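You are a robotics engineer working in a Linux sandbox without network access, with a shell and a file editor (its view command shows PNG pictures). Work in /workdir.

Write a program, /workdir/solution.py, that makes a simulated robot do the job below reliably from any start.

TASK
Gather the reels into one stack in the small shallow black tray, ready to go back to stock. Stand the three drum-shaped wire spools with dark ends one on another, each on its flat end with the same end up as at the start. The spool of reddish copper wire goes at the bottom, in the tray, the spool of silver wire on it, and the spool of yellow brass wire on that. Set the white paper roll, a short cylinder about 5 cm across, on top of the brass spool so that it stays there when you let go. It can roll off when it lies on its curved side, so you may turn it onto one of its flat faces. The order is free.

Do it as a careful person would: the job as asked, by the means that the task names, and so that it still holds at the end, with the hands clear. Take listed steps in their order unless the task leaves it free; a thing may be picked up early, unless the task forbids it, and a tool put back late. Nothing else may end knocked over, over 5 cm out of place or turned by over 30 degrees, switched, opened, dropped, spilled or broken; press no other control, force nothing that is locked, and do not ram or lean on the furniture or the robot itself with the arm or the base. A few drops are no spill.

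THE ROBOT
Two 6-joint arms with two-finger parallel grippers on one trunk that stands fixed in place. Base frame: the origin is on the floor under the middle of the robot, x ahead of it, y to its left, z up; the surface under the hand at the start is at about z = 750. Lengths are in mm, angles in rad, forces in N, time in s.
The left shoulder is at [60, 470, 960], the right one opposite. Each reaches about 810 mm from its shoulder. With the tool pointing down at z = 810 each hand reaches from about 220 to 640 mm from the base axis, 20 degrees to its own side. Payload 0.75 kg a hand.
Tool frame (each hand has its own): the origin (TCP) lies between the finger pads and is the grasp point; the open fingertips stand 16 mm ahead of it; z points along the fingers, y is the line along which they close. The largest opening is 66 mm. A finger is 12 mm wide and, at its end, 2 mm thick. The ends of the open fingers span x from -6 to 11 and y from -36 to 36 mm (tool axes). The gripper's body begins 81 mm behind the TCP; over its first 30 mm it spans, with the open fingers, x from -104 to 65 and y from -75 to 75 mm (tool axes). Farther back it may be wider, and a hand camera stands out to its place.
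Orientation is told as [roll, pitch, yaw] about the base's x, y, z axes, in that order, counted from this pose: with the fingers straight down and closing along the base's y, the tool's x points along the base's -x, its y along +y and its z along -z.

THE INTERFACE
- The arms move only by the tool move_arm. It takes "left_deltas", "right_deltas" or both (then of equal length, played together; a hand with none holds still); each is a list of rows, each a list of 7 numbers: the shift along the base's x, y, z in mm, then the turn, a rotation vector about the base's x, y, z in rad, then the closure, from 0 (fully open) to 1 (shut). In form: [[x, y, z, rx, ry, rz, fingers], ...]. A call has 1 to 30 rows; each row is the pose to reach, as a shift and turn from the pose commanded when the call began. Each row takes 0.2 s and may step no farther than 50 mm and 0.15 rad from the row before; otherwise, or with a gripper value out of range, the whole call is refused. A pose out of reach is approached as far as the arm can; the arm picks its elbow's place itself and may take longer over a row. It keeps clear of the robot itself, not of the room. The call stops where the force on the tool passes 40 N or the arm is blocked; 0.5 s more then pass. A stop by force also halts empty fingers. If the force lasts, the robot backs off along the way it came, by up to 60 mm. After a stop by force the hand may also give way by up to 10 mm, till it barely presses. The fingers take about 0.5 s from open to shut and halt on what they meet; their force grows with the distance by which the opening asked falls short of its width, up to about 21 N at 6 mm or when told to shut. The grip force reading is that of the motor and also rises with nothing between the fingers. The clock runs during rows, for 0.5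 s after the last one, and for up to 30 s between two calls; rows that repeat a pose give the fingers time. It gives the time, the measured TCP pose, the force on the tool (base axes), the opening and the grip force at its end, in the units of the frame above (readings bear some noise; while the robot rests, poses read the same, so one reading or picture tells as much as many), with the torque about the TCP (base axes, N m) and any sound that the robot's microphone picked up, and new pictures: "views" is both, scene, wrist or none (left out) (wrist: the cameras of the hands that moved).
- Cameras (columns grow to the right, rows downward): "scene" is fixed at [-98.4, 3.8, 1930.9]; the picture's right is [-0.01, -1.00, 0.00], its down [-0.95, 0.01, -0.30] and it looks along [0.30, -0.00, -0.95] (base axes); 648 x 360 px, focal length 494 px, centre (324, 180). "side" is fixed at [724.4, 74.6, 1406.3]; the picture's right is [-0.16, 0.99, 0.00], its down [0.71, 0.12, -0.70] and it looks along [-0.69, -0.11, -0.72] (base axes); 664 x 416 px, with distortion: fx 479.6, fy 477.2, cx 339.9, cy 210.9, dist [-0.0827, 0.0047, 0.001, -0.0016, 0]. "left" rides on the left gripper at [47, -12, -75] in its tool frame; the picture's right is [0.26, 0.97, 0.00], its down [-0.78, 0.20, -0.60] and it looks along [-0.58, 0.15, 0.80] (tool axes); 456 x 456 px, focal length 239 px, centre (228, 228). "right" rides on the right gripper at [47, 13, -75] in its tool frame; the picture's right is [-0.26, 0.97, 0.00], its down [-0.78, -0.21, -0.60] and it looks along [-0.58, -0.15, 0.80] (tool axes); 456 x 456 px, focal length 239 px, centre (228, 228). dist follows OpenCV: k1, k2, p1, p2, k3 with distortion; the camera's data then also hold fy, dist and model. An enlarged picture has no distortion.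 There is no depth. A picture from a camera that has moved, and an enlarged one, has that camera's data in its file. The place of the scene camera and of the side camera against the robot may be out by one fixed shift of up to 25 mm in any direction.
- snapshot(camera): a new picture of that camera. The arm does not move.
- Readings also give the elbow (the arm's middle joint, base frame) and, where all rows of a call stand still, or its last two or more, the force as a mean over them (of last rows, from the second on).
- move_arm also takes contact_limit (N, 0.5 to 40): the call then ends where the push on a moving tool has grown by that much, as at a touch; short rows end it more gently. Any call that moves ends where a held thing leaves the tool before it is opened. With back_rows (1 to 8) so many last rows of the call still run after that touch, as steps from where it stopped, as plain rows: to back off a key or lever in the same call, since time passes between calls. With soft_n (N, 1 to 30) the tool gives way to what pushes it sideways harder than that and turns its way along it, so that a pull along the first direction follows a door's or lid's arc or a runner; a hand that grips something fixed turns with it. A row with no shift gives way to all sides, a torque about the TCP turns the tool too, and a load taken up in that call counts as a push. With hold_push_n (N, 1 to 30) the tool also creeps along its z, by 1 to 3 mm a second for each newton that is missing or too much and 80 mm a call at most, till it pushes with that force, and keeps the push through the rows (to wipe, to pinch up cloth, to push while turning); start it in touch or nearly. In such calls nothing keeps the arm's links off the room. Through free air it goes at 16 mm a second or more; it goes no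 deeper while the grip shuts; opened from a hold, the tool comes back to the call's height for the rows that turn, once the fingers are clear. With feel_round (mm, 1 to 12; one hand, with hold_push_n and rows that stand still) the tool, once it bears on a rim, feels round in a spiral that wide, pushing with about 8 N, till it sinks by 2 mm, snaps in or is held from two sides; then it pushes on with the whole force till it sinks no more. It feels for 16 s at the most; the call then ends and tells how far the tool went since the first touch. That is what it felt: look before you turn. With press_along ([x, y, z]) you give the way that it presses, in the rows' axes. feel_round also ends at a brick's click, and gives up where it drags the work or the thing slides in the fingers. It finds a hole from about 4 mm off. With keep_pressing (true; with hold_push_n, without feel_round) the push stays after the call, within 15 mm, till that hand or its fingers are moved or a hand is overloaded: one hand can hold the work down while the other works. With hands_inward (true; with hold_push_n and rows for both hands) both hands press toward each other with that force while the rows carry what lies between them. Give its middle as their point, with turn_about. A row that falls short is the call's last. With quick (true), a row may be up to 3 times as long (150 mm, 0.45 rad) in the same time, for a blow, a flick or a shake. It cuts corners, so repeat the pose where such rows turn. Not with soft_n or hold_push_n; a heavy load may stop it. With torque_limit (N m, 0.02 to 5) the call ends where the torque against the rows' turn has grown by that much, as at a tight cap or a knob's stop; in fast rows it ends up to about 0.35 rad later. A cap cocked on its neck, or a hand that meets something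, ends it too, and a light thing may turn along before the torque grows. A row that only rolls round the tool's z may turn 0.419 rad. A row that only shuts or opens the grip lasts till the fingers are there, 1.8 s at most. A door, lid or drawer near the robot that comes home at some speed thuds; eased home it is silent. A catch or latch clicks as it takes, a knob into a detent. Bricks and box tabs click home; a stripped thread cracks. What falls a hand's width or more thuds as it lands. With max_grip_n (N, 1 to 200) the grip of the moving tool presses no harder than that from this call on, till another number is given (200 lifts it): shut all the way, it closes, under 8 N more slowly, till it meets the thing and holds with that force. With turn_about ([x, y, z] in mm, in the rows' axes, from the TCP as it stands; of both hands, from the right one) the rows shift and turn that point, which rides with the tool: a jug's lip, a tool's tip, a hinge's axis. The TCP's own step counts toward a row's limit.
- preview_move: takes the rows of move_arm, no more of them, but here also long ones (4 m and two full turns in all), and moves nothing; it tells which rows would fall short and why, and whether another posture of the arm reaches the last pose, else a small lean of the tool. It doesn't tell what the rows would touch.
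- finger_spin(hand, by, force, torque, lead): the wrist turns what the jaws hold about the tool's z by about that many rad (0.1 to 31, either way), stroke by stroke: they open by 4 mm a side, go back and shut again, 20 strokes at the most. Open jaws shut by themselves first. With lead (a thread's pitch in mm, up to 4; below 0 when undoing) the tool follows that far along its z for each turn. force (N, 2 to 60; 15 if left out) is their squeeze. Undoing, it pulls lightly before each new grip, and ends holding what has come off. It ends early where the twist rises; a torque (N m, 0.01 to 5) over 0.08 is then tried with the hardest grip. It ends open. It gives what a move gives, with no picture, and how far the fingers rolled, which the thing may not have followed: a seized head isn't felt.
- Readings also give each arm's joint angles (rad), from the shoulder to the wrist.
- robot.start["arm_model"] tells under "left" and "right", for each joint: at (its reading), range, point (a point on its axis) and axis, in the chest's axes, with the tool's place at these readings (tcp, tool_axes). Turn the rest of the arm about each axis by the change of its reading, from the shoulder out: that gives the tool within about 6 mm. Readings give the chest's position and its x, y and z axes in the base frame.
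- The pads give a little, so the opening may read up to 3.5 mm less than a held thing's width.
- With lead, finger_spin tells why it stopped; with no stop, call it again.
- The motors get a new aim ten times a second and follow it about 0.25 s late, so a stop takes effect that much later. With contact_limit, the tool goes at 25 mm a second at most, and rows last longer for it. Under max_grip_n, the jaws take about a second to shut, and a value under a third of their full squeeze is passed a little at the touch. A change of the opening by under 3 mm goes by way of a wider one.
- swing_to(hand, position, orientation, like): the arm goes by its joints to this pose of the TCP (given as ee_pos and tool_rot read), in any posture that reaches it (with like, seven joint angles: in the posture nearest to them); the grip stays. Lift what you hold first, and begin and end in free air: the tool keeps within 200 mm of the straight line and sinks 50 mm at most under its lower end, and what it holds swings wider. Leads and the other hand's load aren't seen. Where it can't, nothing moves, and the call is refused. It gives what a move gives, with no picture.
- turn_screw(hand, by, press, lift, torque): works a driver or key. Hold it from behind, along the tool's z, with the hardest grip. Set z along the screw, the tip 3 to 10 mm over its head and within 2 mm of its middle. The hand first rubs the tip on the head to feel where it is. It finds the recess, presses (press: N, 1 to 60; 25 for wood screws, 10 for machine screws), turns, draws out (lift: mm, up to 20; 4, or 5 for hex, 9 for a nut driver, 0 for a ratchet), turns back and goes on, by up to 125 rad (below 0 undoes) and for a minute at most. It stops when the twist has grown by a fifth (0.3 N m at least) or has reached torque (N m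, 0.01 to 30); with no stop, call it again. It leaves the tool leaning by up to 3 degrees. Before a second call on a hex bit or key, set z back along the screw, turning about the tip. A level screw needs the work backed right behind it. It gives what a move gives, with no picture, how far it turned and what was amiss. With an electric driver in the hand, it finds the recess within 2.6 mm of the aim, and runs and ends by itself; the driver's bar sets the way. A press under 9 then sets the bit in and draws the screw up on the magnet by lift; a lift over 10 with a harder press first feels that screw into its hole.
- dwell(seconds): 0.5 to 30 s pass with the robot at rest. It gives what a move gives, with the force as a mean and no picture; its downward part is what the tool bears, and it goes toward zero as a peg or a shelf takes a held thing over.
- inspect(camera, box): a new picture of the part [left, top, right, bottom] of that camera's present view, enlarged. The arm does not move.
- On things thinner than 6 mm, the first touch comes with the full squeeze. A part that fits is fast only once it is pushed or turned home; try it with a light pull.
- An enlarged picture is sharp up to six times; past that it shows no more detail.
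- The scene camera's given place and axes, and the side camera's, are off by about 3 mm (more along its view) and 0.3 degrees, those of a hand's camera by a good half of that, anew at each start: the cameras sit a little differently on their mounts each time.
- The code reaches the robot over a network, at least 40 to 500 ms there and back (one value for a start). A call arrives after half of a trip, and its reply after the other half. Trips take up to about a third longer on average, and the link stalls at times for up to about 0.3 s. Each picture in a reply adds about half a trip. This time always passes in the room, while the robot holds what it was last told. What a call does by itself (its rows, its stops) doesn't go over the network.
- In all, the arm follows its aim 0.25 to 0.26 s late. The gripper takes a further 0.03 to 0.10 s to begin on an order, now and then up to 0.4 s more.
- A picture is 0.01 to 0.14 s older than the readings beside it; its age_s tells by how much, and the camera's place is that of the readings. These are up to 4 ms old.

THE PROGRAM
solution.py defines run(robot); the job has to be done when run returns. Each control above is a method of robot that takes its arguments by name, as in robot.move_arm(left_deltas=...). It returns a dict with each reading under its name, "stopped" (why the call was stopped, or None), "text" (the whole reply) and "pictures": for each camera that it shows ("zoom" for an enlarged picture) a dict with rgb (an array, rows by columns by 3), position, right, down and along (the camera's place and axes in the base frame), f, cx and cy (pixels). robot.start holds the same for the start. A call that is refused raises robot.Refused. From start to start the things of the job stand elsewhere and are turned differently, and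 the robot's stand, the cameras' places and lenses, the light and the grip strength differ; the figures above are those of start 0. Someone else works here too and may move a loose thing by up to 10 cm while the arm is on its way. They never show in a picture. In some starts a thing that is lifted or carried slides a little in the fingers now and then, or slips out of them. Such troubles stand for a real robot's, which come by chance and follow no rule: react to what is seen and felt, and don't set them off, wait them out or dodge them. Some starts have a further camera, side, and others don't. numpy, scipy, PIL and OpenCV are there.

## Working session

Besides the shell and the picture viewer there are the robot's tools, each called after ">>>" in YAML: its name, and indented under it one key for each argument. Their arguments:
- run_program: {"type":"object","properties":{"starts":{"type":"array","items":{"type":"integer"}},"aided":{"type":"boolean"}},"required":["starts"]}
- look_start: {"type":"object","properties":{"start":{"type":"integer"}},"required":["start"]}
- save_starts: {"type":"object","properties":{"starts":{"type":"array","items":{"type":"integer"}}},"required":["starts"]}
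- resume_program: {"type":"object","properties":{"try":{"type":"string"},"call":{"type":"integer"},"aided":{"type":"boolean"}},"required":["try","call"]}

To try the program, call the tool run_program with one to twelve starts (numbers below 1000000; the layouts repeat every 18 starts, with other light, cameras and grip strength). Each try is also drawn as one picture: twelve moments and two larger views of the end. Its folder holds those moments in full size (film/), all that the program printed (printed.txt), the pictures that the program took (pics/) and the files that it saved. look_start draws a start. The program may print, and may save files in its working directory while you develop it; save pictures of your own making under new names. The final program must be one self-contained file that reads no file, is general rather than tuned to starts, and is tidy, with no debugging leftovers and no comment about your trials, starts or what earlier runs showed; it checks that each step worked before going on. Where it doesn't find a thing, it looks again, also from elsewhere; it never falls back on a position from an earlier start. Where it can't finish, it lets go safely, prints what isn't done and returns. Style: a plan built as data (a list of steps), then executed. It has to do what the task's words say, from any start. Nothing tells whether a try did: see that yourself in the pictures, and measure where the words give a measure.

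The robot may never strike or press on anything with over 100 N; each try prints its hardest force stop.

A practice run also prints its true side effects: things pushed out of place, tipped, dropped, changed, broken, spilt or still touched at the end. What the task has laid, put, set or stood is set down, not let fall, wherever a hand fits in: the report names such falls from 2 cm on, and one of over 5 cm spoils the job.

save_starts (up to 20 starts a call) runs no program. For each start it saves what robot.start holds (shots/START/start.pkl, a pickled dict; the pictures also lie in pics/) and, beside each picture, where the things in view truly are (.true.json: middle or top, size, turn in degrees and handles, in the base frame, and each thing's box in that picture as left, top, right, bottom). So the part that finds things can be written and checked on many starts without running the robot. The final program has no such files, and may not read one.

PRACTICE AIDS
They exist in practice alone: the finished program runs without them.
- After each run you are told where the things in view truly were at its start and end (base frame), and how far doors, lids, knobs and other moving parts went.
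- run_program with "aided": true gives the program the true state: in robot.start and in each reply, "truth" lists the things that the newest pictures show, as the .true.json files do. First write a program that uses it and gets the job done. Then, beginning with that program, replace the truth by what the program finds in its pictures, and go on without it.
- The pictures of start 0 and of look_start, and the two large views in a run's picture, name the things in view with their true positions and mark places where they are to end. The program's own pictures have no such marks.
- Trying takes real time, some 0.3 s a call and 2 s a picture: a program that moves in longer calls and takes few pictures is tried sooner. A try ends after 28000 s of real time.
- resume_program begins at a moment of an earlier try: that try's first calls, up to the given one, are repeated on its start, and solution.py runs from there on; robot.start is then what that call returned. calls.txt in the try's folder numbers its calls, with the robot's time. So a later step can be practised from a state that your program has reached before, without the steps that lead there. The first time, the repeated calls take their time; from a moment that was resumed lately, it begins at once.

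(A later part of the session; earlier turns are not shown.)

```bash
cd /workdir; cat src/30_arm.py src/40_bench.py
```

```text
# -------------------------------------------------------------------- arms

LEVER = np.array([1, 1, 1, 200, 200, 200.0])                # weighs turns against shifts
FRICTION = np.array([2.0, 19.0, 6.5, 1.0, 2.2, 2.0]) / 1000   # how far each sliding joint trails its aim
WRIST = 200.0                                               # from the wrist's centre to the TCP
PLATE_FRONT, PLATE_TOP = 182.0, 828.0                       # the plate that the arms stand on


def damped_solve(jacobian, step, damping):
    weighted = jacobian.T * LEVER ** 2
    return np.linalg.solve(weighted @ jacobian + damping ** 2 * np.eye(6), weighted @ step)


def error_effect(jacobian):
    """How an arm's errors, six joint offsets and a shift, move its tool."""
    return np.c_[jacobian, np.eye(6, 3)]


class Chain:
    """The kinematics of one arm, in the base frame."""

    def __init__(self, start, side):
        model = start["arm_model"][side]
        chest = Pose(start["chest position"], np.array(start["chest axes"]).T)
        self.used = [i for i, axis in enumerate(model["axis"]) if np.linalg.norm(axis) > 0.5]
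        self.at = np.array(model["at"])[self.used]
        self.limits = np.array(model["range"])[self.used]
        self.points = chest.apply(np.array(model["point"])[self.used])
        self.axes = unit(np.array(model["axis"])[self.used] @ chest.R.T)
        self.tool = chest * Pose(model["tcp"], Rotation.from_matrix(np.array(model["tool_axes"]).T).as_matrix())
        self.shoulder = self.points[1]

    def forward(self, q):
        """The tool's pose and the Jacobian."""
        link, axes, points = Pose(), [], []
        for axis, point, spin in zip(self.axes, self.points, turn(self.axes * (q - self.at)[:, None])):
            axes.append(link.R @ axis)
            points.append(link.apply(point))
            link = link * Pose(point - spin @ point, spin)
        tool = link * self.tool
        return tool, np.c_[np.cross(axes, tool.p - np.array(points)), axes].T

    def inverse(self, goal, q, rounds=30):
        """Joint angles near q for the goal, and how far they miss it."""
        for _ in range(rounds):
            tool, jacobian = self.forward(q)
            step = tool.step_to(goal)
            miss = np.linalg.norm(step * LEVER)
            if miss < 0.02:
                break
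            change = damped_solve(jacobian, step, 2.0 + 0.3 * miss)
            q = q + change * min(1.0, 0.4 / np.abs(change).max())
        return q, miss

    def bearing(self, point):
        return yaw_of(point - self.shoulder)

    def twist(self, pose):
        """How far the tool's heading is turned from the way that the arm points."""
        return wrap(yaw_of(pose.R[:, 1]) - math.pi / 2 - self.bearing(pose.p))

    def posture(self, pose):
        """Joint angles for the pose with the wrist bent down, and how far they miss it."""
        q = self.at.copy()
        q[0] += self.axes[0, 2] * wrap(self.bearing(pose.p - WRIST * pose.R[:, 2]) - self.bearing(self.points[4]))
        q[1:] = 0.4, 1.3, 0.0, 1.3, self.twist(pose) * np.sign(self.axes[5] @ -self.tool.R[:, 2])
        q, miss = self.inverse(pose, q)
        if q[4] < 0:
            q[3:] = q[3] + math.pi, -q[4], q[5] + math.pi
        return wrap(q), miss


class Arm:
    """Moves one hand along straight lines, leading each joint by the friction that holds it back."""

    def __init__(self, robot, side):
        self.robot, self.side = robot, side
        self.chain = Chain(robot.start, side)
        self.errors = np.zeros(9)
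        self.sag = np.zeros(6)          # the middle of each joint's dead band
        self.closure, self.parked = 0.0, False
        self.held, self.grip = None, Pose()     # what it holds, and where in the tool frame
        self.take(robot.start)
        self.aim, self.q_seen = self.read, self.q
        self.picture = robot.start["pictures"][side]
        self.mount = self.given_mount = self.read.inverse() * camera_of(self.picture)
        self.mount_support = 0.0

    def take(self, reply):
        side = self.side
        axes = Rotation.from_euler("xyz", reply[side + "_tool_rot"]).as_matrix() @ FINGERS_DOWN
        self.q = np.array(reply[side + "_joint angles"])[self.chain.used]
        self.gap = reply[side + "_finger_gap"]
        self.take_pose(Pose(reply[side + "_ee_pos"], axes))

    def take_pose(self, read):
        self.read = read
        self.q = self.chain.inverse(read, self.q, 3)[0]
        self.jacobian = self.chain.forward(self.q)[1]

    @property
    def pose(self):
        """The best estimate of where the tool truly is."""
        return self.read.nudged(error_effect(self.jacobian) @ self.errors)

    def rows(self, aims):
        return {self.side + "_deltas": [[*map(float, self.aim.step_to(aim)), self.closure] for aim in aims]}

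    def send(self, aims, **options):
        reply = self.robot.move_arm(**self.rows(aims), **options)
        self.take(reply)
        self.aim = self.read.nudged(self.jacobian @ self.sag) if reply["stopped"] else aims[-1]
        return reply["stopped"]

    def reaches(self, poses):
        return "fall short" not in self.robot.preview_move(**self.rows(poses))["text"]

    def set_fingers(self, closure):
        self.closure = closure
        return self.send([self.aim] * 4)

    def move(self, *goals, pace=30.0, free=True):
        """Go straight through the goals, pace mm a row, and tell why it stopped, if it did.

        free says that nothing is expected in the way, so that the lag at the end is all friction and weight.
        """
        aims, q, jacobian = [self.aim], self.q, self.jacobian
        for start, goal in zip((self.pose,) + goals, goals):
            step, q_start = start.step_to(goal), q
            count = max(1, math.ceil(np.linalg.norm(step[:3]) / pace), math.ceil(np.linalg.norm(step[3:]) / 0.1))
            for k in range(1, count + 1):
                before = q
                for _ in range(2):
                    reading = start.nudged(step * k / count).nudged(-error_effect(jacobian) @ self.errors)
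                    q = self.chain.inverse(reading, q, 4)[0]
                    jacobian = self.chain.forward(q)[1]
                way = np.clip((q - before) * count / 0.002, -1, 1)
                aims.append(reading.nudged(jacobian @ (self.sag + way * FRICTION)))
        aims = spaced(aims + aims[-1:] * 2)
        for part in np.array_split(np.arange(len(aims)), math.ceil(len(aims) / 30)):
            stopped = self.send([aims[k] for k in part])
            if stopped:
                return stopped
        if free:
            lag = damped_solve(self.jacobian, self.read.step_to(self.aim), 15.0)
            slid = (self.q - q_start) * way > 0.002
            self.sag = lag - np.where(slid, way * FRICTION, np.clip(lag - self.sag, -FRICTION, FRICTION))
        return None

    def masked(self, picture):
        view = View(picture, self.pose * self.mount)
        for finger in Fingertips(self.gap).bodies():
            view.cover(self.pose.apply(finger), 0.014)
        return view

    def view(self, points=None):
        """A new picture from the hand's camera, enlarged round the points, with the fingers masked out."""
        picture = take_picture(self.robot, self.side, View(self.picture, self.pose * self.mount), points)
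        self.take_pose(camera_of(picture) * self.given_mount.inverse())
        return self.masked(picture)

    def calibrate(self):
        """Find the camera's true place on the hand from where it sees the fingertips."""
        view = View(take_picture(self.robot, self.side), self.given_mount)
        starts = [Pose([x, y, 0]) for x in (-3, 0, 3) for y in (-2, 0, 2)]
        fit = fit_shape(view, Fingertips(self.gap), starts, spread(2.5, 0.003, 0.003), Pose())
        if fit.support > max(self.mount_support, 0.5):
            self.mount, self.mount_support = fit.pose.inverse() * self.given_mount, fit.support


class SceneCamera:
    def __init__(self, robot):
        self.robot, self.whole = robot, View(robot.start["pictures"]["scene"])

    def view(self, points=None):
        """A new picture, enlarged round the points, with the robot's base plate masked out."""
        view = View(take_picture(self.robot, "scene", self.whole, points))
        view.cover(np.array([(x, y, PLATE_TOP) for x in (0, PLATE_FRONT) for y in (-560, 560)]), 0.0)
        return view


def take_picture(robot, camera, whole=None, points=None):
    if points is None:
        return robot.snapshot(camera=camera)["pictures"][camera]
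    return robot.inspect(camera=camera, box=whole.box(points))["pictures"]["zoom"]


def spaced(aims):
    """The aims after the first, with more put in where a step would be too long for one row."""
    rows = []
    for before, after in zip(aims, aims[1:]):
        step = before.step_to(after)
        count = math.ceil(max(np.linalg.norm(step[:3]) / 48, np.linalg.norm(step[3:]) / 0.14, 1))
        rows += [before.nudged(step * k / count) for k in range(1, count + 1)]
    return rows


# ------------------------------------------------------------------- bench

FAR = 1e5
ROBOT_BASE = [(PLATE_FRONT - FAR, 0.0, FAR, PLATE_TOP), (60.0, 470.0, 100.0, 1000.0), (60.0, -470.0, 100.0, 1000.0)]
CLUTTER_TOP = 855.0     # what stands beyond the things of the job is taken to be this high
ARM_DOUBT = np.array([0.015, 0.012, 0.015, 0.035, 0.035, 0.07, 5.0, 5.0, 5.0])
FIT_FLOOR = np.array([0.25, 0.25, 0.4, 0.008, 0.008, 0.008])


@dataclass(eq=False)
class Thing:
    name: str
    shape: Shape
    pose: Pose = None       # None while it isn't known
    last: Pose = None       # where it was before that
    base: "Thing" = None    # what it has been set on

    @property
    def seat(self):
        """The middle of the face on which the next thing is to stand."""
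        return self.pose.p + (TRAY_FLOOR if self.shape is TRAY else self.shape.height / 2) * UP

    def pile(self):
        """It and all that it stands on, from the top down."""
        return [self] + (self.base.pile() if self.base else [])

    def forget(self):
        self.pose, self.last, self.base = None, self.pose or self.last, None


def hand_points(gap):
    """Points on the outside of the fingers, the gripper's body and its camera, in the tool frame."""
    points = []
    for back in (0, 6, 12, 20, 30, 42, 56, 72, 90):
        for x in (-2 - 0.37 * back, 4, 9 + 0.27 * back):
            for y in (gap / 2 + 0.1 * back, min(gap / 2 + 2 + 0.54 * back, 75)):
                points += [(x, y, 17 - back), (x, -y, 17 - back)]
    points += [(x, y, z) for x in np.linspace(-104, 65, 7) for y in np.linspace(-75, 75, 6) for z in (-81, -111)]
    points += [(65, y, -60) for y in (-35, 0, 35)]
    return np.array(points + [(x, y, -WRIST) for x in (-60, 60) for y in (-60, 60)])


def clearance(points, posts):
    """The least distance from the points to upright posts, given as rows of x, y, radius and top."""
    posts = np.array(posts)
    beside = np.hypot(points[:, :1] - posts[:, 0], points[:, 1:2] - posts[:, 1]) - posts[:, 2]
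    return np.maximum(beside, points[:, 2:] - posts[:, 3]).min()


class Bench:
    """A Kalman filter of where the things stand and of how far each arm is from its readings."""

    def __init__(self, arms, things):
        self.arms, self.things = arms, things
        ends = np.cumsum([9] * len(arms) + [6] * len(things))
        self.slots = dict(zip(arms + things, map(slice, np.r_[0, ends], ends)))
        self.covariance = np.diag(np.r_[np.tile(ARM_DOUBT, len(arms)), np.ones(6 * len(things))] ** 2)
        self.farthest = 380.0

    def known(self, without=()):
        return [thing for thing in self.things if thing.pose is not None and thing not in without]

    def put(self, thing, pose, information):
        """Enter a thing anew."""
        slot = self.slots[thing]
        self.covariance[slot] = self.covariance[:, slot] = 0.0
        self.covariance[slot, slot] = np.linalg.inv(information)
        thing.pose, self.farthest = pose, max(self.farthest, pose.p[0])

    def loosen(self, arm):
        """Allow for the play and the bending that the arm's way since its last picture has brought."""
        way = np.linalg.norm(arm.q - arm.q_seen)
        joints = np.arange(6) + self.slots[arm].start
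        self.covariance[joints, joints] += min(0.0005 + 0.02 * math.sqrt(way) / 3, 0.007) ** 2
        arm.q_seen = arm.q

    def relation(self, arm, thing):
        """How each unknown moves the thing in the eyes of the arm's camera."""
        lever = np.eye(6)
        lever[:3, 3:] = np.cross(np.eye(3), thing.pose.p - arm.pose.p).T
        relation = np.zeros((6, len(self.covariance)))
        relation[:, self.slots[arm]] = -lever @ error_effect(arm.jacobian)
        relation[:, self.slots[thing]] = np.eye(6)
        return relation

    def doubt(self, arm, thing):
        relation = self.relation(arm, thing)
        return relation @ self.covariance @ relation.T

    def learn(self, arm, thing, fit):
        relation = self.relation(arm, thing)
        noise = np.linalg.inv(fit.information / 4 + spread(1000, 10, 10)) + np.diag(FIT_FLOOR ** 2)
        gain = self.covariance @ relation.T @ np.linalg.inv(self.doubt(arm, thing) + noise)
        change = gain @ thing.pose.step_to(fit.pose)
        self.covariance -= gain @ relation @ self.covariance
        for other in self.arms:
            other.errors = other.errors + change[self.slots[other]]
        for other in self.known():
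            other.pose = other.pose.nudged(change[self.slots[other]])

    def posts(self, without=()):
        """What a hand has to keep clear of."""
        return ROBOT_BASE + [post for thing in self.known(without) for post in thing.shape.footprint(thing.pose)]

    def clutter(self):
        """The part of the bench that lies beyond the things of the job."""
        return [(self.farthest + 50 + FAR, 0.0, FAR, CLUTTER_TOP)]

    def occluders(self, thing):
        return [(other.shape, other.pose) for other in self.known([thing]) if other.shape.cylinders]
```

```bash
cd /workdir; cat src/50_plan.py src/60_job.py
```

```text
# ---------------------------------------------------------------- planning

PAD = np.array([4.0, 0.0, 0.0])     # the middle of the finger pads, in the tool frame
OPEN_HAND = hand_points(66.0)
TWISTS = np.linspace(-1.8, 1.8, 13)


def strain(arm, pose):
    """How awkward a pose is for an arm: 0 if it is easy, infinite if it is out of reach."""
    stretch = np.linalg.norm(pose.p - WRIST * pose.R[:, 2] - arm.chain.shoulder)
    if stretch > 595:
        return math.inf
    q, miss = arm.chain.posture(pose)
    spare = min((q - arm.chain.limits[:, 0]).min(), (arm.chain.limits[:, 1] - q).min())
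    if miss > 1 or spare < 0.1 or q[4] < 0.25:
        return math.inf
    return (2 * ramp(stretch, 535, 595) + 2 * ramp(q[4], 0.7, 0.25) + ramp(spare, 0.5, 0.1)
            + 0.05 * arm.chain.twist(pose) ** 2)


def crowding(bench, points, without=()):
    """How near the points come to other things: 0 if they have room, infinite if they would touch."""
    room = clearance(points, bench.posts(without))
    if room < 2:
        return math.inf
    return 3 * ramp(room, 25, 3) + min(ramp(clearance(points, bench.clutter()), 5, -20), 3)


def best_first(options):
    """The possible ones of options, rows that begin with a cost, without that cost."""
    return [option[1:] for option in sorted(options, key=lambda option: option[0]) if option[0] < math.inf]


def vantages(bench, arms, point, height, without=()):
    """Arms and poses that give a free, slanting view of the point, the best first."""
    options = []
    for arm, twist in itertools.product(arms, TWISTS):
        yaw = arm.chain.bearing(point) + twist
        pose = Pose(point - 130 * heading(yaw) + height * UP, tool_axes(yaw, 0.0))
        sight = np.linspace(point - 30 * heading(yaw) - 8 * UP, (pose * arm.mount).p, 20)
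        cost = ramp(clearance(sight, bench.posts(without)), 25, 0) + 0.4 * arm.parked
        options.append((cost + strain(arm, pose) + crowding(bench, pose.apply(OPEN_HAND)), arm, pose))
    return best_first(options)


def is_upright(pose):
    return abs(pose.R[2, 2]) > 0.7


@dataclass
class Grasp:
    """A way to take a thing across its diameter and to stand it on its end."""
    arm: Arm
    yaw: float      # for a lying thing, counted from its axis
    tilt: float
    tip: float      # by how much the tilt changes on the way

    def pose(self, thing):
        """The tool's pose as the fingers close."""
        if is_upright(thing.pose):
            axes = tool_axes(self.yaw, self.tilt)
            point = thing.pose.p + max(23 - thing.shape.height / 2, thing.shape.height / 2 - 10) * UP
        else:
            yaw = yaw_of(thing.pose.R[:, 2]) + self.yaw
            axes = tool_axes(yaw, self.tilt)
            point = thing.pose.p + 4 * np.sign(self.tip) * heading(yaw)
        return Pose(point - axes @ PAD, axes)


def setting(grip, shape, base, yaw, tilt):
    """The tool's pose, near this yaw and tilt, at which a thing held at grip stands on the base."""
    axes = tool_axes(yaw, tilt)
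    axis = axes @ grip.R[:, 2]
    axes = turn_onto(axis * np.sign(axis[2]), UP) @ axes
    return Pose(base.seat + shape.height / 2 * UP - axes @ grip.p, axes)


def best_setting(bench, arm, grip, thing, base, tilt):
    """The cost and the yaw of the best way to stand a thing on the base."""
    options = []
    for yaw in arm.chain.bearing(base.seat) + np.r_[TWISTS, TWISTS + math.pi] if tilt < -0.6 else \
            arm.chain.bearing(base.seat) + TWISTS:
        pose = setting(grip, thing.shape, base, yaw, tilt)
        cost = crowding(bench, pose.apply(OPEN_HAND), [thing] + base.pile()[:-1]) + strain(arm, pose)
        if cost < math.inf and tilt > 0.6:
            cost += strain(arm, Pose(pose.p, tool_axes(yaw, 0.65))) / 3
        options.append((cost, yaw))
    return min(options)


def grasps(bench, thing, base):
    """The ways to take the thing to the base, the best first."""
    upright = is_upright(thing.pose)
    if upright:
        leans = [(tilt, 0.0, 2 * (tilt - 0.2) ** 2) for tilt in np.linspace(-0.3, 0.6, 7)]
    else:
        leans = [(tilt, math.pi / 2, 3 * (tilt + 0.35) ** 2) for tilt in np.linspace(-0.5, 0.0, 5)]
        leans += [(tilt, -math.pi / 2, 2.0) for tilt in (0.3, 0.45, 0.6)]
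    options = []
    for arm, (tilt, tip, cost) in itertools.product(bench.arms, leans):
        yaws = arm.chain.bearing(thing.pose.p) + TWISTS if upright else (0.0, math.pi)
        ways = [Grasp(arm, yaw, tilt, tip) for yaw in yaws]
        grip = ways[0].pose(thing).inverse() * thing.pose
        cost += best_setting(bench, arm, grip, thing, base, tilt + tip)[0]
        for way in ways if cost < math.inf else ():
            pose = way.pose(thing)
            room = crowding(bench, pose.apply(OPEN_HAND), thing.pile()[:-1] or [thing])
            options.append((cost + room + strain(arm, pose), way))
    return [way for way, in best_first(options)]


def load_points(arm):
    return (arm.pose * arm.grip).apply(arm.held.shape.hull())


def body_points(arm):
    """The hand and its load, in the tool frame."""
    load = arm.grip.apply(arm.held.shape.hull()) if arm.held else np.zeros((0, 3))
    return np.vstack([hand_points(arm.gap), load])


def outlooks(bench, arm, base, goal):
    """Poses near the goal from which the camera sees the base past the hand's load, the best first."""
    view = arm.masked(arm.picture)
    view.cover(load_points(arm), 0.02)
    side, options = goal.R[:, 1], []
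    for ahead, aside, above in itertools.product((-60, -30, 0, 30), (-75, -45, 0, 45, 75), (30, 55)):
        pose = goal.shifted(ahead * np.cross(side, UP) + aside * side + above * UP)
        view.camera = pose * arm.mount
        whole = base.shape.edges(base.pose.inverse().apply(view.camera.p))[2].sum()
        hidden = 1 - view.outline(base.shape, base.pose)[3].sum() / whole
        cost = 4 * hidden + 0.006 * np.linalg.norm(pose.p - goal.p) + crowding(bench, pose.apply(body_points(arm)))
        options.append((cost + strain(arm, pose), pose))
    return [pose for pose, in best_first(options)]


def route(bench, arm, goal, floor):
    """Poses from the hand to the goal, level at the height floor and rising over what is in the way."""
    start, chain, body = arm.pose, arm.chain, body_points(arm)
    posts, clutter = bench.posts(), bench.clutter()
    spin = wrap(chain.bearing(goal.p) - chain.bearing(start.p)) + chain.twist(goal) - chain.twist(start)
    lean = turn_vector(turn(-spin * UP) @ goal.R @ start.R.T)
    length = np.linalg.norm((goal.p - start.p)[:2])
    count = math.ceil(max(length / 25, (abs(spin) + np.linalg.norm(lean)) / 0.09, 1))
    # The hand spins while its fingers are at their steepest, which keeps the wrist from going straight.
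    rising = goal.R[2, 2] > start.R[2, 2]
    share = (abs(spin) + 0.01) / (abs(spin) + np.linalg.norm(lean) + 0.02)
    poses = []
    for t in np.linspace(0, 1, count + 1):
        early = t if rising else 1 - t
        parts = np.clip([early / share, (early - share) / (1 - share)], 0, 1)
        spun, leant = parts if rising else 1 - parts
        x, y, _ = start.p + t * (goal.p - start.p)
        pose = Pose([x, y, floor], turn(spun * spin * UP) @ turn(leant * lean) @ start.R)
        while pose.p[2] < 1000 and (clearance(pose.apply(body), posts) < 22 or clearance(pose.apply(body), clutter) < 0
                                    or pose.apply(body)[:, 2].min() < TABLE_Z + 15):
            pose = pose.shifted(5 * UP)
        poses.append(pose)
    needs = np.array([pose.p[2] for pose in poses])
    needs[[0, -1]] = np.maximum(needs[[0, -1]], [start.p[2], goal.p[2]])
    apart = np.abs(np.subtract.outer(np.arange(count + 1), np.arange(count + 1)))
    heights = (needs - 20.0 * np.maximum(apart - 1, 0)).max(1)
    return [Pose([*pose.p[:2], z], pose.R) for pose, z in zip(poses, heights)] + [goal]


# --------------------------------------------------------------------- job

SAFE_Z = 880.0      # an empty hand travels at least this high
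WORK_AREA = np.array([400.0, 0.0, TABLE_Z]), (215.0, 470.0)
SWEEP = [np.array([x, y, TABLE_Z]) for x, way in ((280, 1), (450, -1)) for y in way * np.array([300, 100, -100, -300])]
GOOD_FIT = 0.64


class Setback(Exception):
    """A step did not work out; it may be tried again."""


class Job:
    def __init__(self, robot):
        self.arms = [Arm(robot, side) for side in ("left", "right")]
        self.scene = SceneCamera(robot)
        shapes = {"tray": TRAY, **dict.fromkeys(WIRES, SPOOL), "roll": ROLL}
        self.things = {name: Thing(name, shape) for name, shape in shapes.items()}
        self.bench = Bench(self.arms, list(self.things.values()))
        self.checked = False

    # ---- moving

    def move(self, arm, *goals, **options):
        arm.parked = False
        stopped = arm.move(*goals, **options)
        if arm.held and arm.gap < 2 * arm.held.shape.radius - 15:
            raise Setback(f"the {self.lose_load(arm).name} left the fingers")
        if stopped:
            raise Setback(f"the {arm.side} arm was stopped: {stopped}")

    def park(self, arm):
        if not arm.parked:
            out = np.sign(arm.chain.shoulder[1])
            self.move(arm, *route(self.bench, arm, Pose([300, 400 * out, 1000], tool_axes(-0.5 * out, 0)), SAFE_Z))
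            arm.parked = True

    def travel(self, arm, goal):
        """Take the hand to the goal: high when it is empty, and no higher than need be when it holds something."""
        for other in self.arms:
            if other is not arm:
                self.park(other)
        floor = min(arm.pose.p[2], goal.p[2]) if arm.held else SAFE_Z
        self.move(arm, *route(self.bench, arm, goal, floor))

    def approach(self, arm, goal):
        """Come to a nearby goal from above and from one side, so that friction acts alike each time."""
        aside = heading(arm.chain.bearing(goal.p) + math.pi / 2)
        self.move(arm, goal.shifted(14 * UP + 5 * aside), goal, pace=8)

    def lower(self, arm, height, beyond):
        """Go straight down, aiming a little beyond the height, and tell whether the hand got there."""
        for extra in (0, 2, 4):
            self.move(arm, arm.pose.shifted((height - beyond - extra - arm.pose.p[2]) * UP), pace=6, free=False)
            if arm.pose.p[2] < height + 2.5 - beyond / 3:
                return True
        return arm.pose.p[2] < height + 4

    def rise(self, arm, by):
        self.move(arm, arm.pose.shifted(by * UP), pace=12)

    # ---- seeing

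    def watch(self, arm, point, height=130.0, without=(), turned=0):
        """Go where the camera has a good view of the point; turned asks for another side of it."""
        poses = []
        for arm, pose in vantages(self.bench, [arm] if arm else self.arms, point, height, without):
            if all(np.linalg.norm(pose.p - other.p) > 80 for other in poses) and arm.reaches([pose]):
                poses.append(pose)
                if len(poses) > turned:
                    self.travel(arm, pose)
                    if arm.mount_support < 0.85:
                        arm.calibrate()
                    return arm
        return None

    def picture(self, arm, *things):
        """A picture, enlarged round where the things should be."""
        self.bench.loosen(arm)
        spare = max(8 + 3 * np.sqrt(np.diag(self.bench.doubt(arm, thing))[:2].max()) for thing in things)
        points = [thing.pose.apply(thing.shape.hull(spare)) for thing in things]
        view = arm.view(np.vstack(points + ([load_points(arm)] if arm.held else [])))
        if arm.held:
            self.measure_grip(arm, view)
            view.cover(load_points(arm), 0.012)
        return view

    def measure(self, arm, view, thing):
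        """Fit the thing near where it should be and, if it is there, learn from that."""
        doubt = 4 * (self.bench.doubt(arm, thing) + np.diag(FIT_FLOOR ** 2))
        wide = np.sqrt(np.diag(doubt))
        heights = (0,) if wide[2] < 5 else 0.6 * wide[2] * np.array([-1, 0, 1])
        yaws = (0,) if wide[5] < 0.08 or (thing.shape.cylinders and is_upright(thing.pose)) else (-0.07, 0, 0.07)
        poses = [thing.pose.nudged(np.array([0, 0, z, 0, 0, yaw])) for z in heights for yaw in yaws]
        starts = [thing.pose] + starts_near(view, thing.shape, poses, 4 + 1.5 * wide[:2].max())
        fit = fit_shape(view, thing.shape, starts, np.linalg.inv(doubt), thing.pose, self.bench.occluders(thing))
        found = fit.support > GOOD_FIT and fit.seen > 0.15
        if found:
            self.bench.learn(arm, thing, fit)
        return found

    def measure_grip(self, arm, view):
        """See where the load sits in the fingers; it may have slid or swung there."""
        expected, side = arm.pose * arm.grip, arm.pose.R[:, 1]
        axes = np.kron(np.eye(2), arm.pose.R)
        prior = axes @ np.diag(1 / np.array([5, 1.5, 5, 0.04, 0.12, 0.04]) ** 2) @ axes.T
        poses = [expected.nudged(np.r_[-sink * UP, swing * side]) for sink in (0, 5, 10) for swing in (-0.12, 0, 0.12)]
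        starts = [expected] + starts_near(view, arm.held.shape, poses, 6)
        fit = fit_shape(view, arm.held.shape, starts, prior, expected)
        if fit.support > GOOD_FIT - 0.08:
            arm.grip = arm.pose.inverse() * fit.pose

    def require(self, arm, thing):
        """Make sure that the thing is where it should be."""
        if not self.measure(arm, self.picture(arm, thing), thing):
            self.lose(thing)
            raise Setback(f"the {thing.name} is not where it was")

    def lose(self, thing):
        self.checked = False
        thing.forget()

    def lose_load(self, arm):
        thing, arm.held = arm.held, None
        thing.last = arm.pose * arm.grip
        return thing

    def floor_under(self, point):
        """The point on the bench, or on the tray's floor, that lies under this one."""
        tray = self.things["tray"].pose
        inside = tray and (np.abs(tray.inverse().apply(point)[:2]) < (TRAY_L / 2 - 20, TRAY_W / 2 - 20)).all()
        return np.r_[point[:2], TABLE_Z + (TRAY_FLOOR if inside else 0)]

    def fit_resting(self, view, shape, point, reach, hops=8):
        """The best fit of a shape that rests in any way near the point."""
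        floor = np.r_[point[:2], TABLE_Z] if shape is TRAY else self.floor_under(point)
        poses = sum(shape.rests(floor), [])
        if hops:
            poses += [pose.shifted(z * UP) for pose in poses[:1] if shape.cylinders for z in (-8, 0, 8)]
        return fit_shape(view, shape, starts_near(view, shape, poses, reach), spread(20, 0.06, 0.3, 12), hops=hops)

    def sightings(self, eye, view, shape, centre, reach, wanted):
        """Places in the view that still look like the shape when enlarged, and where no known thing stands."""
        def is_new(point, taken):
            return all(np.linalg.norm((point - other)[:2]) > 35 for other in taken)

        taken = [thing.pose.p for thing in self.bench.known() if thing.shape.cylinders and shape.cylinders]
        guesses = [guess for poses in shape.rests(centre) for guess in search_shape(view, shape, poses, reach, 7)]
        fits = [self.fit_resting(view, shape, guess.p, 8, hops=0) for guess in guesses if is_new(guess.p, taken)]
        found = []
        for fit in sorted(fits, reverse=True)[:wanted + 5]:
            if len(found) < wanted and fit.support > 0.45 and is_new(fit.pose.p, taken + found):
                fit = self.fit_resting(eye.view(fit.pose.apply(shape.hull(20))), shape, fit.pose.p, 14)
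                if fit.support > 0.58 and fit.seen > 0.3 and is_new(fit.pose.p, taken + found):
                    found.append(fit.pose.p)
        return [(shape, point) for point in found]

    def examine(self, shape, point):
        """Look closely at a sighting, from other sides too if need be, and enter it under its name."""
        for turned in range(3):
            arm = self.watch(None, np.r_[point[:2], TABLE_Z + 15], turned=turned)
            if arm is None:
                return
            self.bench.loosen(arm)
            view = arm.view(Pose(point).apply(shape.hull(40)))
            fit = self.fit_resting(view, shape, point, 45)
            name = wire_colour(view, fit.pose) if shape is SPOOL else "tray" if shape is TRAY else "roll"
            if fit.support > GOOD_FIT + 0.04 and fit.seen > 0.6 and name:
                floor = np.r_[fit.pose.p[:2], TABLE_Z] if shape is TRAY else self.floor_under(fit.pose.p)
                rest = min(sum(shape.rests(floor), []), key=lambda pose: np.abs(pose.R - fit.expected.R).sum())
                self.things[name].base = None
                self.bench.put(self.things[name], rest, spread(30, 0.006, 0.3, 0.5))
                self.bench.learn(arm, self.things[name], fit)
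                return

    # ---- steps

    def missing(self):
        return [thing for thing in self.things.values() if thing.pose is None]

    def find_things(self):
        """Find what is missing: near where it last was, then in the scene picture, then all over the bench."""
        last_places = [np.r_[thing.last.p[:2], TABLE_Z] for thing in self.missing() if thing.last]
        for place in last_places + [None] + SWEEP:
            shapes = [thing.shape for thing in self.missing()]
            if not shapes:
                break
            if place is None:
                for arm in self.arms:
                    self.park(arm)
                eye, (centre, reach) = self.scene, WORK_AREA
            else:
                eye, centre, reach = self.watch(None, place, 230.0), place, (125.0, 125.0)
            if eye:
                view = eye.view()
                seen = [sighting for shape in dict.fromkeys(shapes)
                        for sighting in self.sightings(eye, view, shape, centre, reach, shapes.count(shape))]
                for shape, point in sorted(seen, key=lambda sighting: sighting[1][1]):
                    self.examine(shape, point)
        if self.missing():
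            raise Setback("can't find the " + ", the ".join(thing.name for thing in self.missing()))

    def stack(self, thing, base):
        grasp = next((way for way in grasps(self.bench, thing, base)[:12]
                      if way.arm.reaches([way.pose(thing).shifted(80 * UP), way.pose(thing)])), None)
        if grasp is None:
            raise Setback(f"no arm can take the {thing.name} to the {base.name}")
        self.checked = False
        self.take(grasp, thing)
        self.set_on(grasp, base)
        self.check_stand(grasp.arm, thing)

    def take(self, grasp, thing):
        arm, shape = grasp.arm, thing.shape
        top = max(post[3] for post in shape.footprint(thing.pose))
        above = top + 29 - grasp.pose(thing).p[2]
        self.travel(arm, grasp.pose(thing).shifted((above + 40) * UP))
        if arm.mount_support < 0.85:
            arm.calibrate()
        self.require(arm, thing)
        for attempt in range(6):
            self.approach(arm, grasp.pose(thing).shifted(above * UP))
            self.require(arm, thing)
            off, side = arm.pose.step_to(grasp.pose(thing)), arm.pose.R[:, 1]
            slack = 1 + 0.25 * attempt
            if (abs(off[:3] @ side) < 0.35 * (33 - shape.radius) * slack and np.linalg.norm(off[3:]) < 0.04 * slack
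                    and abs(off[:3] @ np.cross(side, UP)) < 2 * slack):
                break
        else:
            raise Setback(f"the hand doesn't come to rest over the {thing.name}")
        if not self.lower(arm, grasp.pose(thing).p[2], 0.0):
            raise Setback(f"the fingers met something on their way down round the {thing.name}")
        arm.set_fingers(1.0)
        if not 2 * shape.radius - 12 < arm.gap < 2 * shape.radius + 3:
            self.lose(thing)
            raise Setback(f"the fingers didn't close on the {thing.name}")
        arm.held, arm.grip = thing, arm.pose.inverse() * thing.pose
        arm.grip.p[1] = 0.0
        thing.forget()
        self.rise(arm, 25)
        self.measure_grip(arm, arm.view(load_points(arm)))

    def set_on(self, grasp, base):
        arm, thing, tilt = grasp.arm, grasp.arm.held, grasp.tilt + grasp.tip
        cost, yaw = best_setting(self.bench, arm, arm.grip, thing, base, tilt)
        if cost == math.inf:
            raise Setback(f"the {thing.name} sits badly in the fingers")

        def goal():
            return setting(arm.grip, thing.shape, base, yaw, tilt)

        for pose in outlooks(self.bench, arm, base, goal())[:12:4]:
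            self.travel(arm, pose)
            if self.measure(arm, self.picture(arm, base), base):
                break
        else:
            self.lose(base)
            raise Setback(f"the {base.name} is not where it was")
        self.travel(arm, goal().shifted(26 * UP))
        for attempt in range(6):
            self.approach(arm, goal().shifted(12 * UP))
            self.measure(arm, self.picture(arm, base), base)
            off, slack = arm.pose.step_to(goal()), 1 + 0.25 * attempt
            if np.linalg.norm(off[:2]) < 1.6 * slack and np.linalg.norm(off[3:5]) < 0.03 * slack:
                break
        else:
            raise Setback(f"the hand doesn't come to rest over the {base.name}")
        if not self.lower(arm, goal().p[2], 3.0):
            raise Setback(f"the {thing.name} met something above the {base.name}")
        standing = np.r_[(arm.pose * arm.grip).p[:2], base.seat[2] + thing.shape.height / 2]
        self.let_go(arm)
        self.bench.put(thing, Pose(standing), spread(4, 0.02, 0.15, 1.5))
        thing.base = base
        self.rise(arm, 55)

    def let_go(self, arm):
        arm.held = None
        arm.set_fingers(0.0)

    def check_stand(self, arm, thing):
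        """See that a thing stands level and centred on its base."""
        for turned in range(3):
            eye = self.watch(arm, thing.pose.p, without=thing.pile(), turned=turned)
            if eye:
                view = self.picture(eye, *thing.pile()[:2])
                self.measure(eye, view, thing.base)
                if self.measure(eye, view, thing):
                    break
        else:
            self.lose(thing)
            raise Setback(f"the {thing.name} doesn't stand where it was set")
        off = thing.base.pose.inverse().apply(thing.pose.p)
        if np.hypot(off[0] / (5 if thing.base.shape is TRAY else 1), off[1]) > 6:
            thing.base = None
            raise Setback(f"the {thing.name} stands off centre")

    def check_all(self):
        self.checked = True

    def recover(self):
        """Leave the hands empty and free after a setback."""
        for arm in self.arms:
            if arm.closure:
                self.let_go(arm)
            if not arm.parked:
                arm.move(arm.pose.shifted(55 * UP), pace=12)


# -------------------------------------------------------------------- plan

@dataclass
class Step:
    what: str
    action: object
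    done: object
    names: tuple = ()


def stacking(name, base):
    return Step(f"stand the {name} on the {base}", Job.stack, lambda job, thing, base: thing.base is base, (name, base))


PLAN = [
    Step("find the tray, the spools and the roll", Job.find_things, lambda job: not job.missing()),
    stacking("copper spool", "tray"),
    stacking("silver spool", "copper spool"),
    stacking("brass spool", "silver spool"),
    stacking("roll", "brass spool"),
    Step("check the stack", Job.check_all, lambda job: job.checked),
]
SETBACKS = 8


def run(robot):
    job = Job(robot)

    def things(step):
        return [job.things[name] for name in step.names]

    def left_to_do():
        return [step for step in PLAN if not step.done(job, *things(step))]

    setbacks = 0
    while left_to_do() and setbacks < SETBACKS:
        step = left_to_do()[0]
        try:
            step.action(job, *things(step))
        except Setback as why:
            print(f"While trying to {step.what}: {why}.")
            setbacks += 1
            job.recover()
    for arm in job.arms:
        job.park(arm)
    print("Not done: " + "; ".join(step.what for step in left_to_do()) + "." if left_to_do() else "The stack stands.")
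```

```bash
cd /workdir; cat dev/hook.py dev/lib.py; cat dev/mont.py
```

```text
# ---- development hooks
import pickle as _pk, time as _tm, traceback as _tb
_out = open('out.txt', 'w', buffering=1); _ims = []; _st = dict(t=0, truth={}, n=0); _dump = []
_NM = {'copper spool': 'copper wire spool', 'silver spool': 'silver wire spool', 'brass spool': 'brass wire spool', 'roll': 'tag roll', 'tray': 'black tray'}
def _log(*a): print('%5.0f' % _st['t'], *a, file=_out)
def _r(v, n=1): return '[' + ' '.join('%.*f' % (n, x) for x in v) + ']'
def _draw(view, shape, fit, others, label):
    im = np.ascontiguousarray((np.clip(view.rgb / 255, 0, 1) ** .7 * 255).astype(np.uint8))
    im[view.mask == 0] = im[view.mask == 0] * .75 + np.array([0, 0, 50])
    for u in view.outline(shape, fit.pose, others)[1]:
        cv2.circle(im, tuple(int(x) for x in u.round()), 1, (255, 0, 0) if fit.support > GOOD_FIT else (255, 0, 255), -1)
    cv2.putText(im, label, (3, 20), 0, .7, (0, 160, 0), 2, cv2.LINE_AA)
    cv2.imwrite('v%03d.jpg' % len(_ims), im[..., ::-1], [1, 80]); _ims.append(label)
_fit = fit_shape
def fit_shape(view, shape, starts, prior, expected=None, others=(), hops=8):
    f = _fit(view, shape, starts, prior, expected, others, hops)
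    if hops:
        who = _tb.extract_stack(limit=2)[0].name; e = f.expected.step_to(f.pose)
        _log('    v%03d %-12s %-6s sup %.2f seen %.2f d %s %s sd %s' % (len(_ims), who, type(shape).__name__[:6], f.support, f.seen, _r(e[:3]), _r(np.degrees(e[3:])), _r(np.sqrt(np.diag(np.linalg.inv(prior)))[:3] / 2)))
        if _DUMP: _pk.dump((cv2.imencode('.png', view.rgb.astype(np.uint8))[1], view.mask, view.focal, view.centre, (view.camera.p, view.camera.R), type(shape).__name__, [(s.p, s.R) for s in starts], prior, expected and (expected.p, expected.R), [(type(s).__name__, p.p, p.R) for s, p in others], (f.pose.p, f.pose.R), f.support), open('f%03d.pkl' % len(_ims), 'wb'))
        _draw(view, shape, f, others, '%d %s %.2f' % (len(_ims), who[:9], f.support))
    return f
_DUMP = True
def _wrap(cls, name, show=None):
    f = getattr(cls, name)
    def g(self, *a, **k):
        d = ' '.join(getattr(x, 'name', None) or getattr(x, 'side', None) or (isinstance(x, Grasp) and '%s yaw %.2f tilt %.2f tip %.1f' % (x.arm.side, x.yaw, x.tilt, x.tip)) or (isinstance(x, np.ndarray) and _r(x, 0)) or '' for x in a)
        if not show: _log(name, d)
        r = f(self, *a, **k)
        if show: _log('  ', name, show(self, r, *a))
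        return r
    setattr(cls, name, g)
for _n in ('take', 'set_on', 'check_stand', 'examine', 'recover', 'lose', 'lose_load'): _wrap(Job, _n)
def _res(self, r, arm, goal): e = goal.step_to(arm.pose); return '%s to %s off %s %.1fdeg gap %.1f' % (arm.side[0], _r(goal.p, 0), _r(e[:3]), np.degrees(np.linalg.norm(e[3:])), arm.gap)
_wrap(Job, 'approach', _res); _wrap(Job, 'travel', _res)
_wrap(Job, 'lower', lambda s, r, arm, h, b: '%s z off %.1f gap %.1f F %s' % (r, arm.pose.p[2] - h, arm.gap, _st.get(arm.side + '_force')))
_wrap(Arm, 'set_fingers', lambda s, r, c: 'gap %.1f grip %s at %s' % (s.gap, _st.get(s.side + '_grip_force'), _r(s.pose.p)))
_wrap(Job, 'measure_grip', lambda s, r, arm, v: '%s axis %s' % (_r(arm.grip.p), _r(arm.grip.R[:, 2], 2)))
class _Robot:
    def __init__(s, r): s._r = r; s.start = r.start; s.Refused = r.Refused
    def __getattr__(s, n):
        f = getattr(s._r, n)
        def g(**k):
            r = f(**k)
            _st['t'] = r.get('time_s', _st['t']); _st.update({x: r[x] for x in r if x.endswith('force')})
            if r.get('stopped'): _log('STOPPED', r['stopped'])
            snd = [l for l in r.get('text', '').split('\n') if 'sound' in l.lower() or 'heard' in l.lower() or 'thud' in l.lower()]
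            if snd: _log('SOUND', snd)
            if n == 'preview_move' and 'fall short' in r['text']: _log('PREVIEW', r['text'][:150])
            for x in r.get('truth') or []:
                if x['name'] in _NM.values() and 'centre' in x:
                    old = _st['truth'].get(x['name'])
                    if old is None or np.abs(np.array(old) - x['centre']).max() > 1: _log('TRUTH', x['name'], x['centre'], x.get('yaw'))
                    _st['truth'][x['name']] = x['centre']
            return r
        return g
for _s in PLAN: _s.action = getattr(Job, _s.action.__name__)
_run = run
_print = print
def print(*a, **k):
    if 'file' not in k: _log('PRINT', *a)
    _print(*a, **k)
def run(robot):
    t = _tm.time()
    try: _run(_Robot(robot))
    finally: _log('real %.0f s' % (_tm.time() - t))
import glob, pickle, sys, json, time
_src=''.join(open(f).read() for f in sorted(glob.glob('/workdir/src/[0-9]*.py')))
exec(compile(_src,'/workdir/dev/_all.py','exec')); open('/workdir/dev/_all.py','w').write(_src)
np.set_printoptions(suppress=True,linewidth=200,precision=1)
def load(d): return pickle.load(open(f'/workdir/runs/{d}/log.pkl','rb'))
def rpose(r,h): return Pose(r[h+'_ee_pos'],Rotation.from_euler('xyz',r[h+'_tool_rot']).as_matrix()@FINGERS_DOWN)
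def truth(things,name):
    for x in things:
        if x['name']==name and 'centre' in x:
            c=np.array(x['centre']); y=math.radians(x['yaw'])
            if 'spool' in name: return SPOOL,Pose(c)
            if 'tray' in name: return TRAY,Pose([c[0],c[1],750],turn(UP*y))
            return ROLL,Pose(c,turn(UP*y)@turn([0,math.pi/2,0]))
def draw(view,items,scale=1,crop=None,gamma=.7,label=''):
    im=(np.clip(view.rgb/255,0,1)**gamma*255).astype(np.uint8)
    im[view.mask==0]=im[view.mask==0]*.7+np.array([0,0,60])
    o=np.zeros(2)
    if crop is not None:
        c,half,size=crop; scale=size/(2*half); o=np.array(c)-half
        im=cv2.warpAffine(im,np.array([[scale,0,-o[0]*scale],[0,scale,-o[1]*scale]]),(size,size),flags=cv2.INTER_CUBIC)
    elif scale!=1: im=cv2.warpAffine(im,np.array([[scale,0,0],[0,scale,0.]]),(int(im.shape[1]*scale),int(im.shape[0]*scale)),flags=cv2.INTER_CUBIC)
    im=np.ascontiguousarray(im)
    for it in items:
        shape,pose,col=it[:3]
        for u in view.outline(shape,pose,it[3] if len(it)>3 else ())[1]:
            u=((u-o)*scale).round().astype(int); cv2.rectangle(im,tuple(map(int,u)),tuple(map(int,u+(0,1))),col,-1)
    cv2.putText(im,label,(3,12),0,.42,(255,60,0),1,cv2.LINE_AA)
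    return im
def sheet(ims,cols,name='a'):
    h=max(i.shape[0] for i in ims); w=max(i.shape[1] for i in ims); rows=(len(ims)+cols-1)//cols
    m=np.zeros((rows*h,cols*w,3),np.uint8)
    for k,i in enumerate(ims): m[(k//cols)*h:(k//cols)*h+i.shape[0],(k%cols)*w:(k%cols)*w+i.shape[1]]=i
    cv2.imwrite(f'/workdir/view/{name}.png',m[...,::-1])
import sys
from PIL import Image, ImageDraw
def mont(files,out,cols=3,size=None):
    ims=[Image.open(f).convert('RGB') for f in files]
    if size: ims=[i.resize((size,int(i.height*size/i.width))) for i in ims]
    w=max(i.width for i in ims); h=max(i.height for i in ims)
    rows=(len(ims)+cols-1)//cols
    m=Image.new('RGB',(w*cols,h*rows))
    for k,(i,f) in enumerate(zip(ims,files)):
        m.paste(i,((k%cols)*w,(k//cols)*h)); ImageDraw.Draw(m).text(((k%cols)*w+3,(k//cols)*h+3),f.split('/')[-1],fill=(255,0,0))
    m.save(out)
if __name__=='__main__':
    mont(sys.argv[4:],sys.argv[1],int(sys.argv[2]),int(sys.argv[3]) or None)
```

>>> run_program:
  starts: [18]
  aided: true

```text
start 18: the program ran to its end; ended at 435 s after 314 calls; force stops 0; side effects: none; picture: runs/006_start18/film.png
truly, at the start (base frame, mm): copper wire spool middle [294.0, 57.0, 763.0], turned 128.0 degrees; black tray top [396.0, -20.0, 754.0], turned -89.0 degrees; silver wire spool middle [242.0, -50.0, 763.0], turned -133.0 degrees; brass wire spool middle [357.0, 169.0, 763.0], turned 148.0 degrees; tag roll middle [336.0, -179.0, 775.0], turned -161.0 degrees; black tray middle [396.0, -20.0, 758.0], turned -89.0 degrees; bench scale tare button middle [499.0, -145.0, 769.0], slid to -0.0 (shut 0.0, open 2.0); coin middle [472.0, 38.0, 751.0], turned -90.0 degrees; coin middle [498.0, 15.0, 751.0], turned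 -20.0 degrees; bench scale middle [585.0, -90.0, 759.0], turned -90.0 degrees; malachite wrapped pendant middle [470.0, 265.0, 754.0], turned -90.0 degrees; coin middle [526.0, 42.0, 751.0], turned 50.0 degrees; cash box key middle [491.0, -359.0, 796.0], turned to 0.0 degrees (shut 0.0, open 90.0); lid of the cash box middle [562.0, -355.0, 828.0], turned to -0.0 degrees (shut 0.0, open 100.0); box lid middle [545.0, 315.0, 797.0], turned -90.0 degrees; rubber stamp middle [585.0, 55.0, 789.0], turned 0.0 degrees
truly, at the end (base frame, mm): copper wire spool middle [397.0, -19.0, 767.0], turned 12.0 degrees; black tray top [396.0, -20.0, 754.0], turned -89.0 degrees; silver wire spool middle [242.0, -50.0, 763.0], turned -133.0 degrees; brass wire spool middle [357.0, 169.0, 763.0], turned 148.0 degrees; tag roll middle [336.0, -179.0, 775.0], turned -161.0 degrees; cash box key middle [491.0, -359.0, 796.0], turned to 0.0 degrees (shut 0.0, open 90.0); lid of the cash box middle [562.0, -355.0, 828.0], turned to -0.0 degrees (shut 0.0, open 100.0); rose quartz wrapped pendant middle [470.0, 380.0, 754.0], turned -90.0 degrees; garnet wrapped pendant middle [476.0, 409.0, 754.0], turned -90.0 degrees; water jug middle [560.0, 465.0, 822.0], turned 110.0 degrees; malachite wrapped pendant middle [470.0, 265.0, 754.0], turned -90.0 degrees; box lid middle [545.0, 315.0, 797.0], turned -90.0 degrees; cash box middle [558.0, -355.0, 777.0], turned -90.0 degrees; gift box middle [545.0, 315.0, 773.0], turned -90.0 degrees; bench scale tare button middle [499.0, -145.0, 769.0], slid to -0.0 (shut 0.0, open 2.0)
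truly, parts that move: bench scale tare button slides from 0 (shut) to 2 (open) mm: -0 at the start, -0 to -0 on the way, -0 at the end; cash box key turns from 0 (shut) to 90 (open) degrees: 0 at the start, 0 to 0 on the way, 0 at the end; lid of the cash box turns from 0 (shut) to 100 (open) degrees: -0 at the start, -0 to -0 on the way, -0 at the end; turntable switch turns from -12 (shut) to 12 (open) degrees: -12 at the start, -12 to -12 on the way, -12 at the end
While trying to stand the copper spool on the tray: the copper spool doesn't stand where it was set.
While trying to stand the copper spool on the tray: the copper spool is not where it was.
While trying to stand the copper spool on the tray: the copper spool is not where it was.
While trying to stand the copper spool on the tray: the copper spool is not where it was.
While trying to stand the copper spool on the tray: the copper spool is not where it was.
While trying to stand the copper spool on the tray: the copper spool is not where it was.
While trying to stand the copper spool on the tray: the copper spool is not where it was.
While trying to stand the copper spool on the tray: the copper spool is not where it was.
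Not done: find the tray, the spools and the roll; stand the copper spool on the tray; stand the silver spool on the copper spool; stand the brass spool on the silver spool; stand the roll on the brass spool; check the stack.
```

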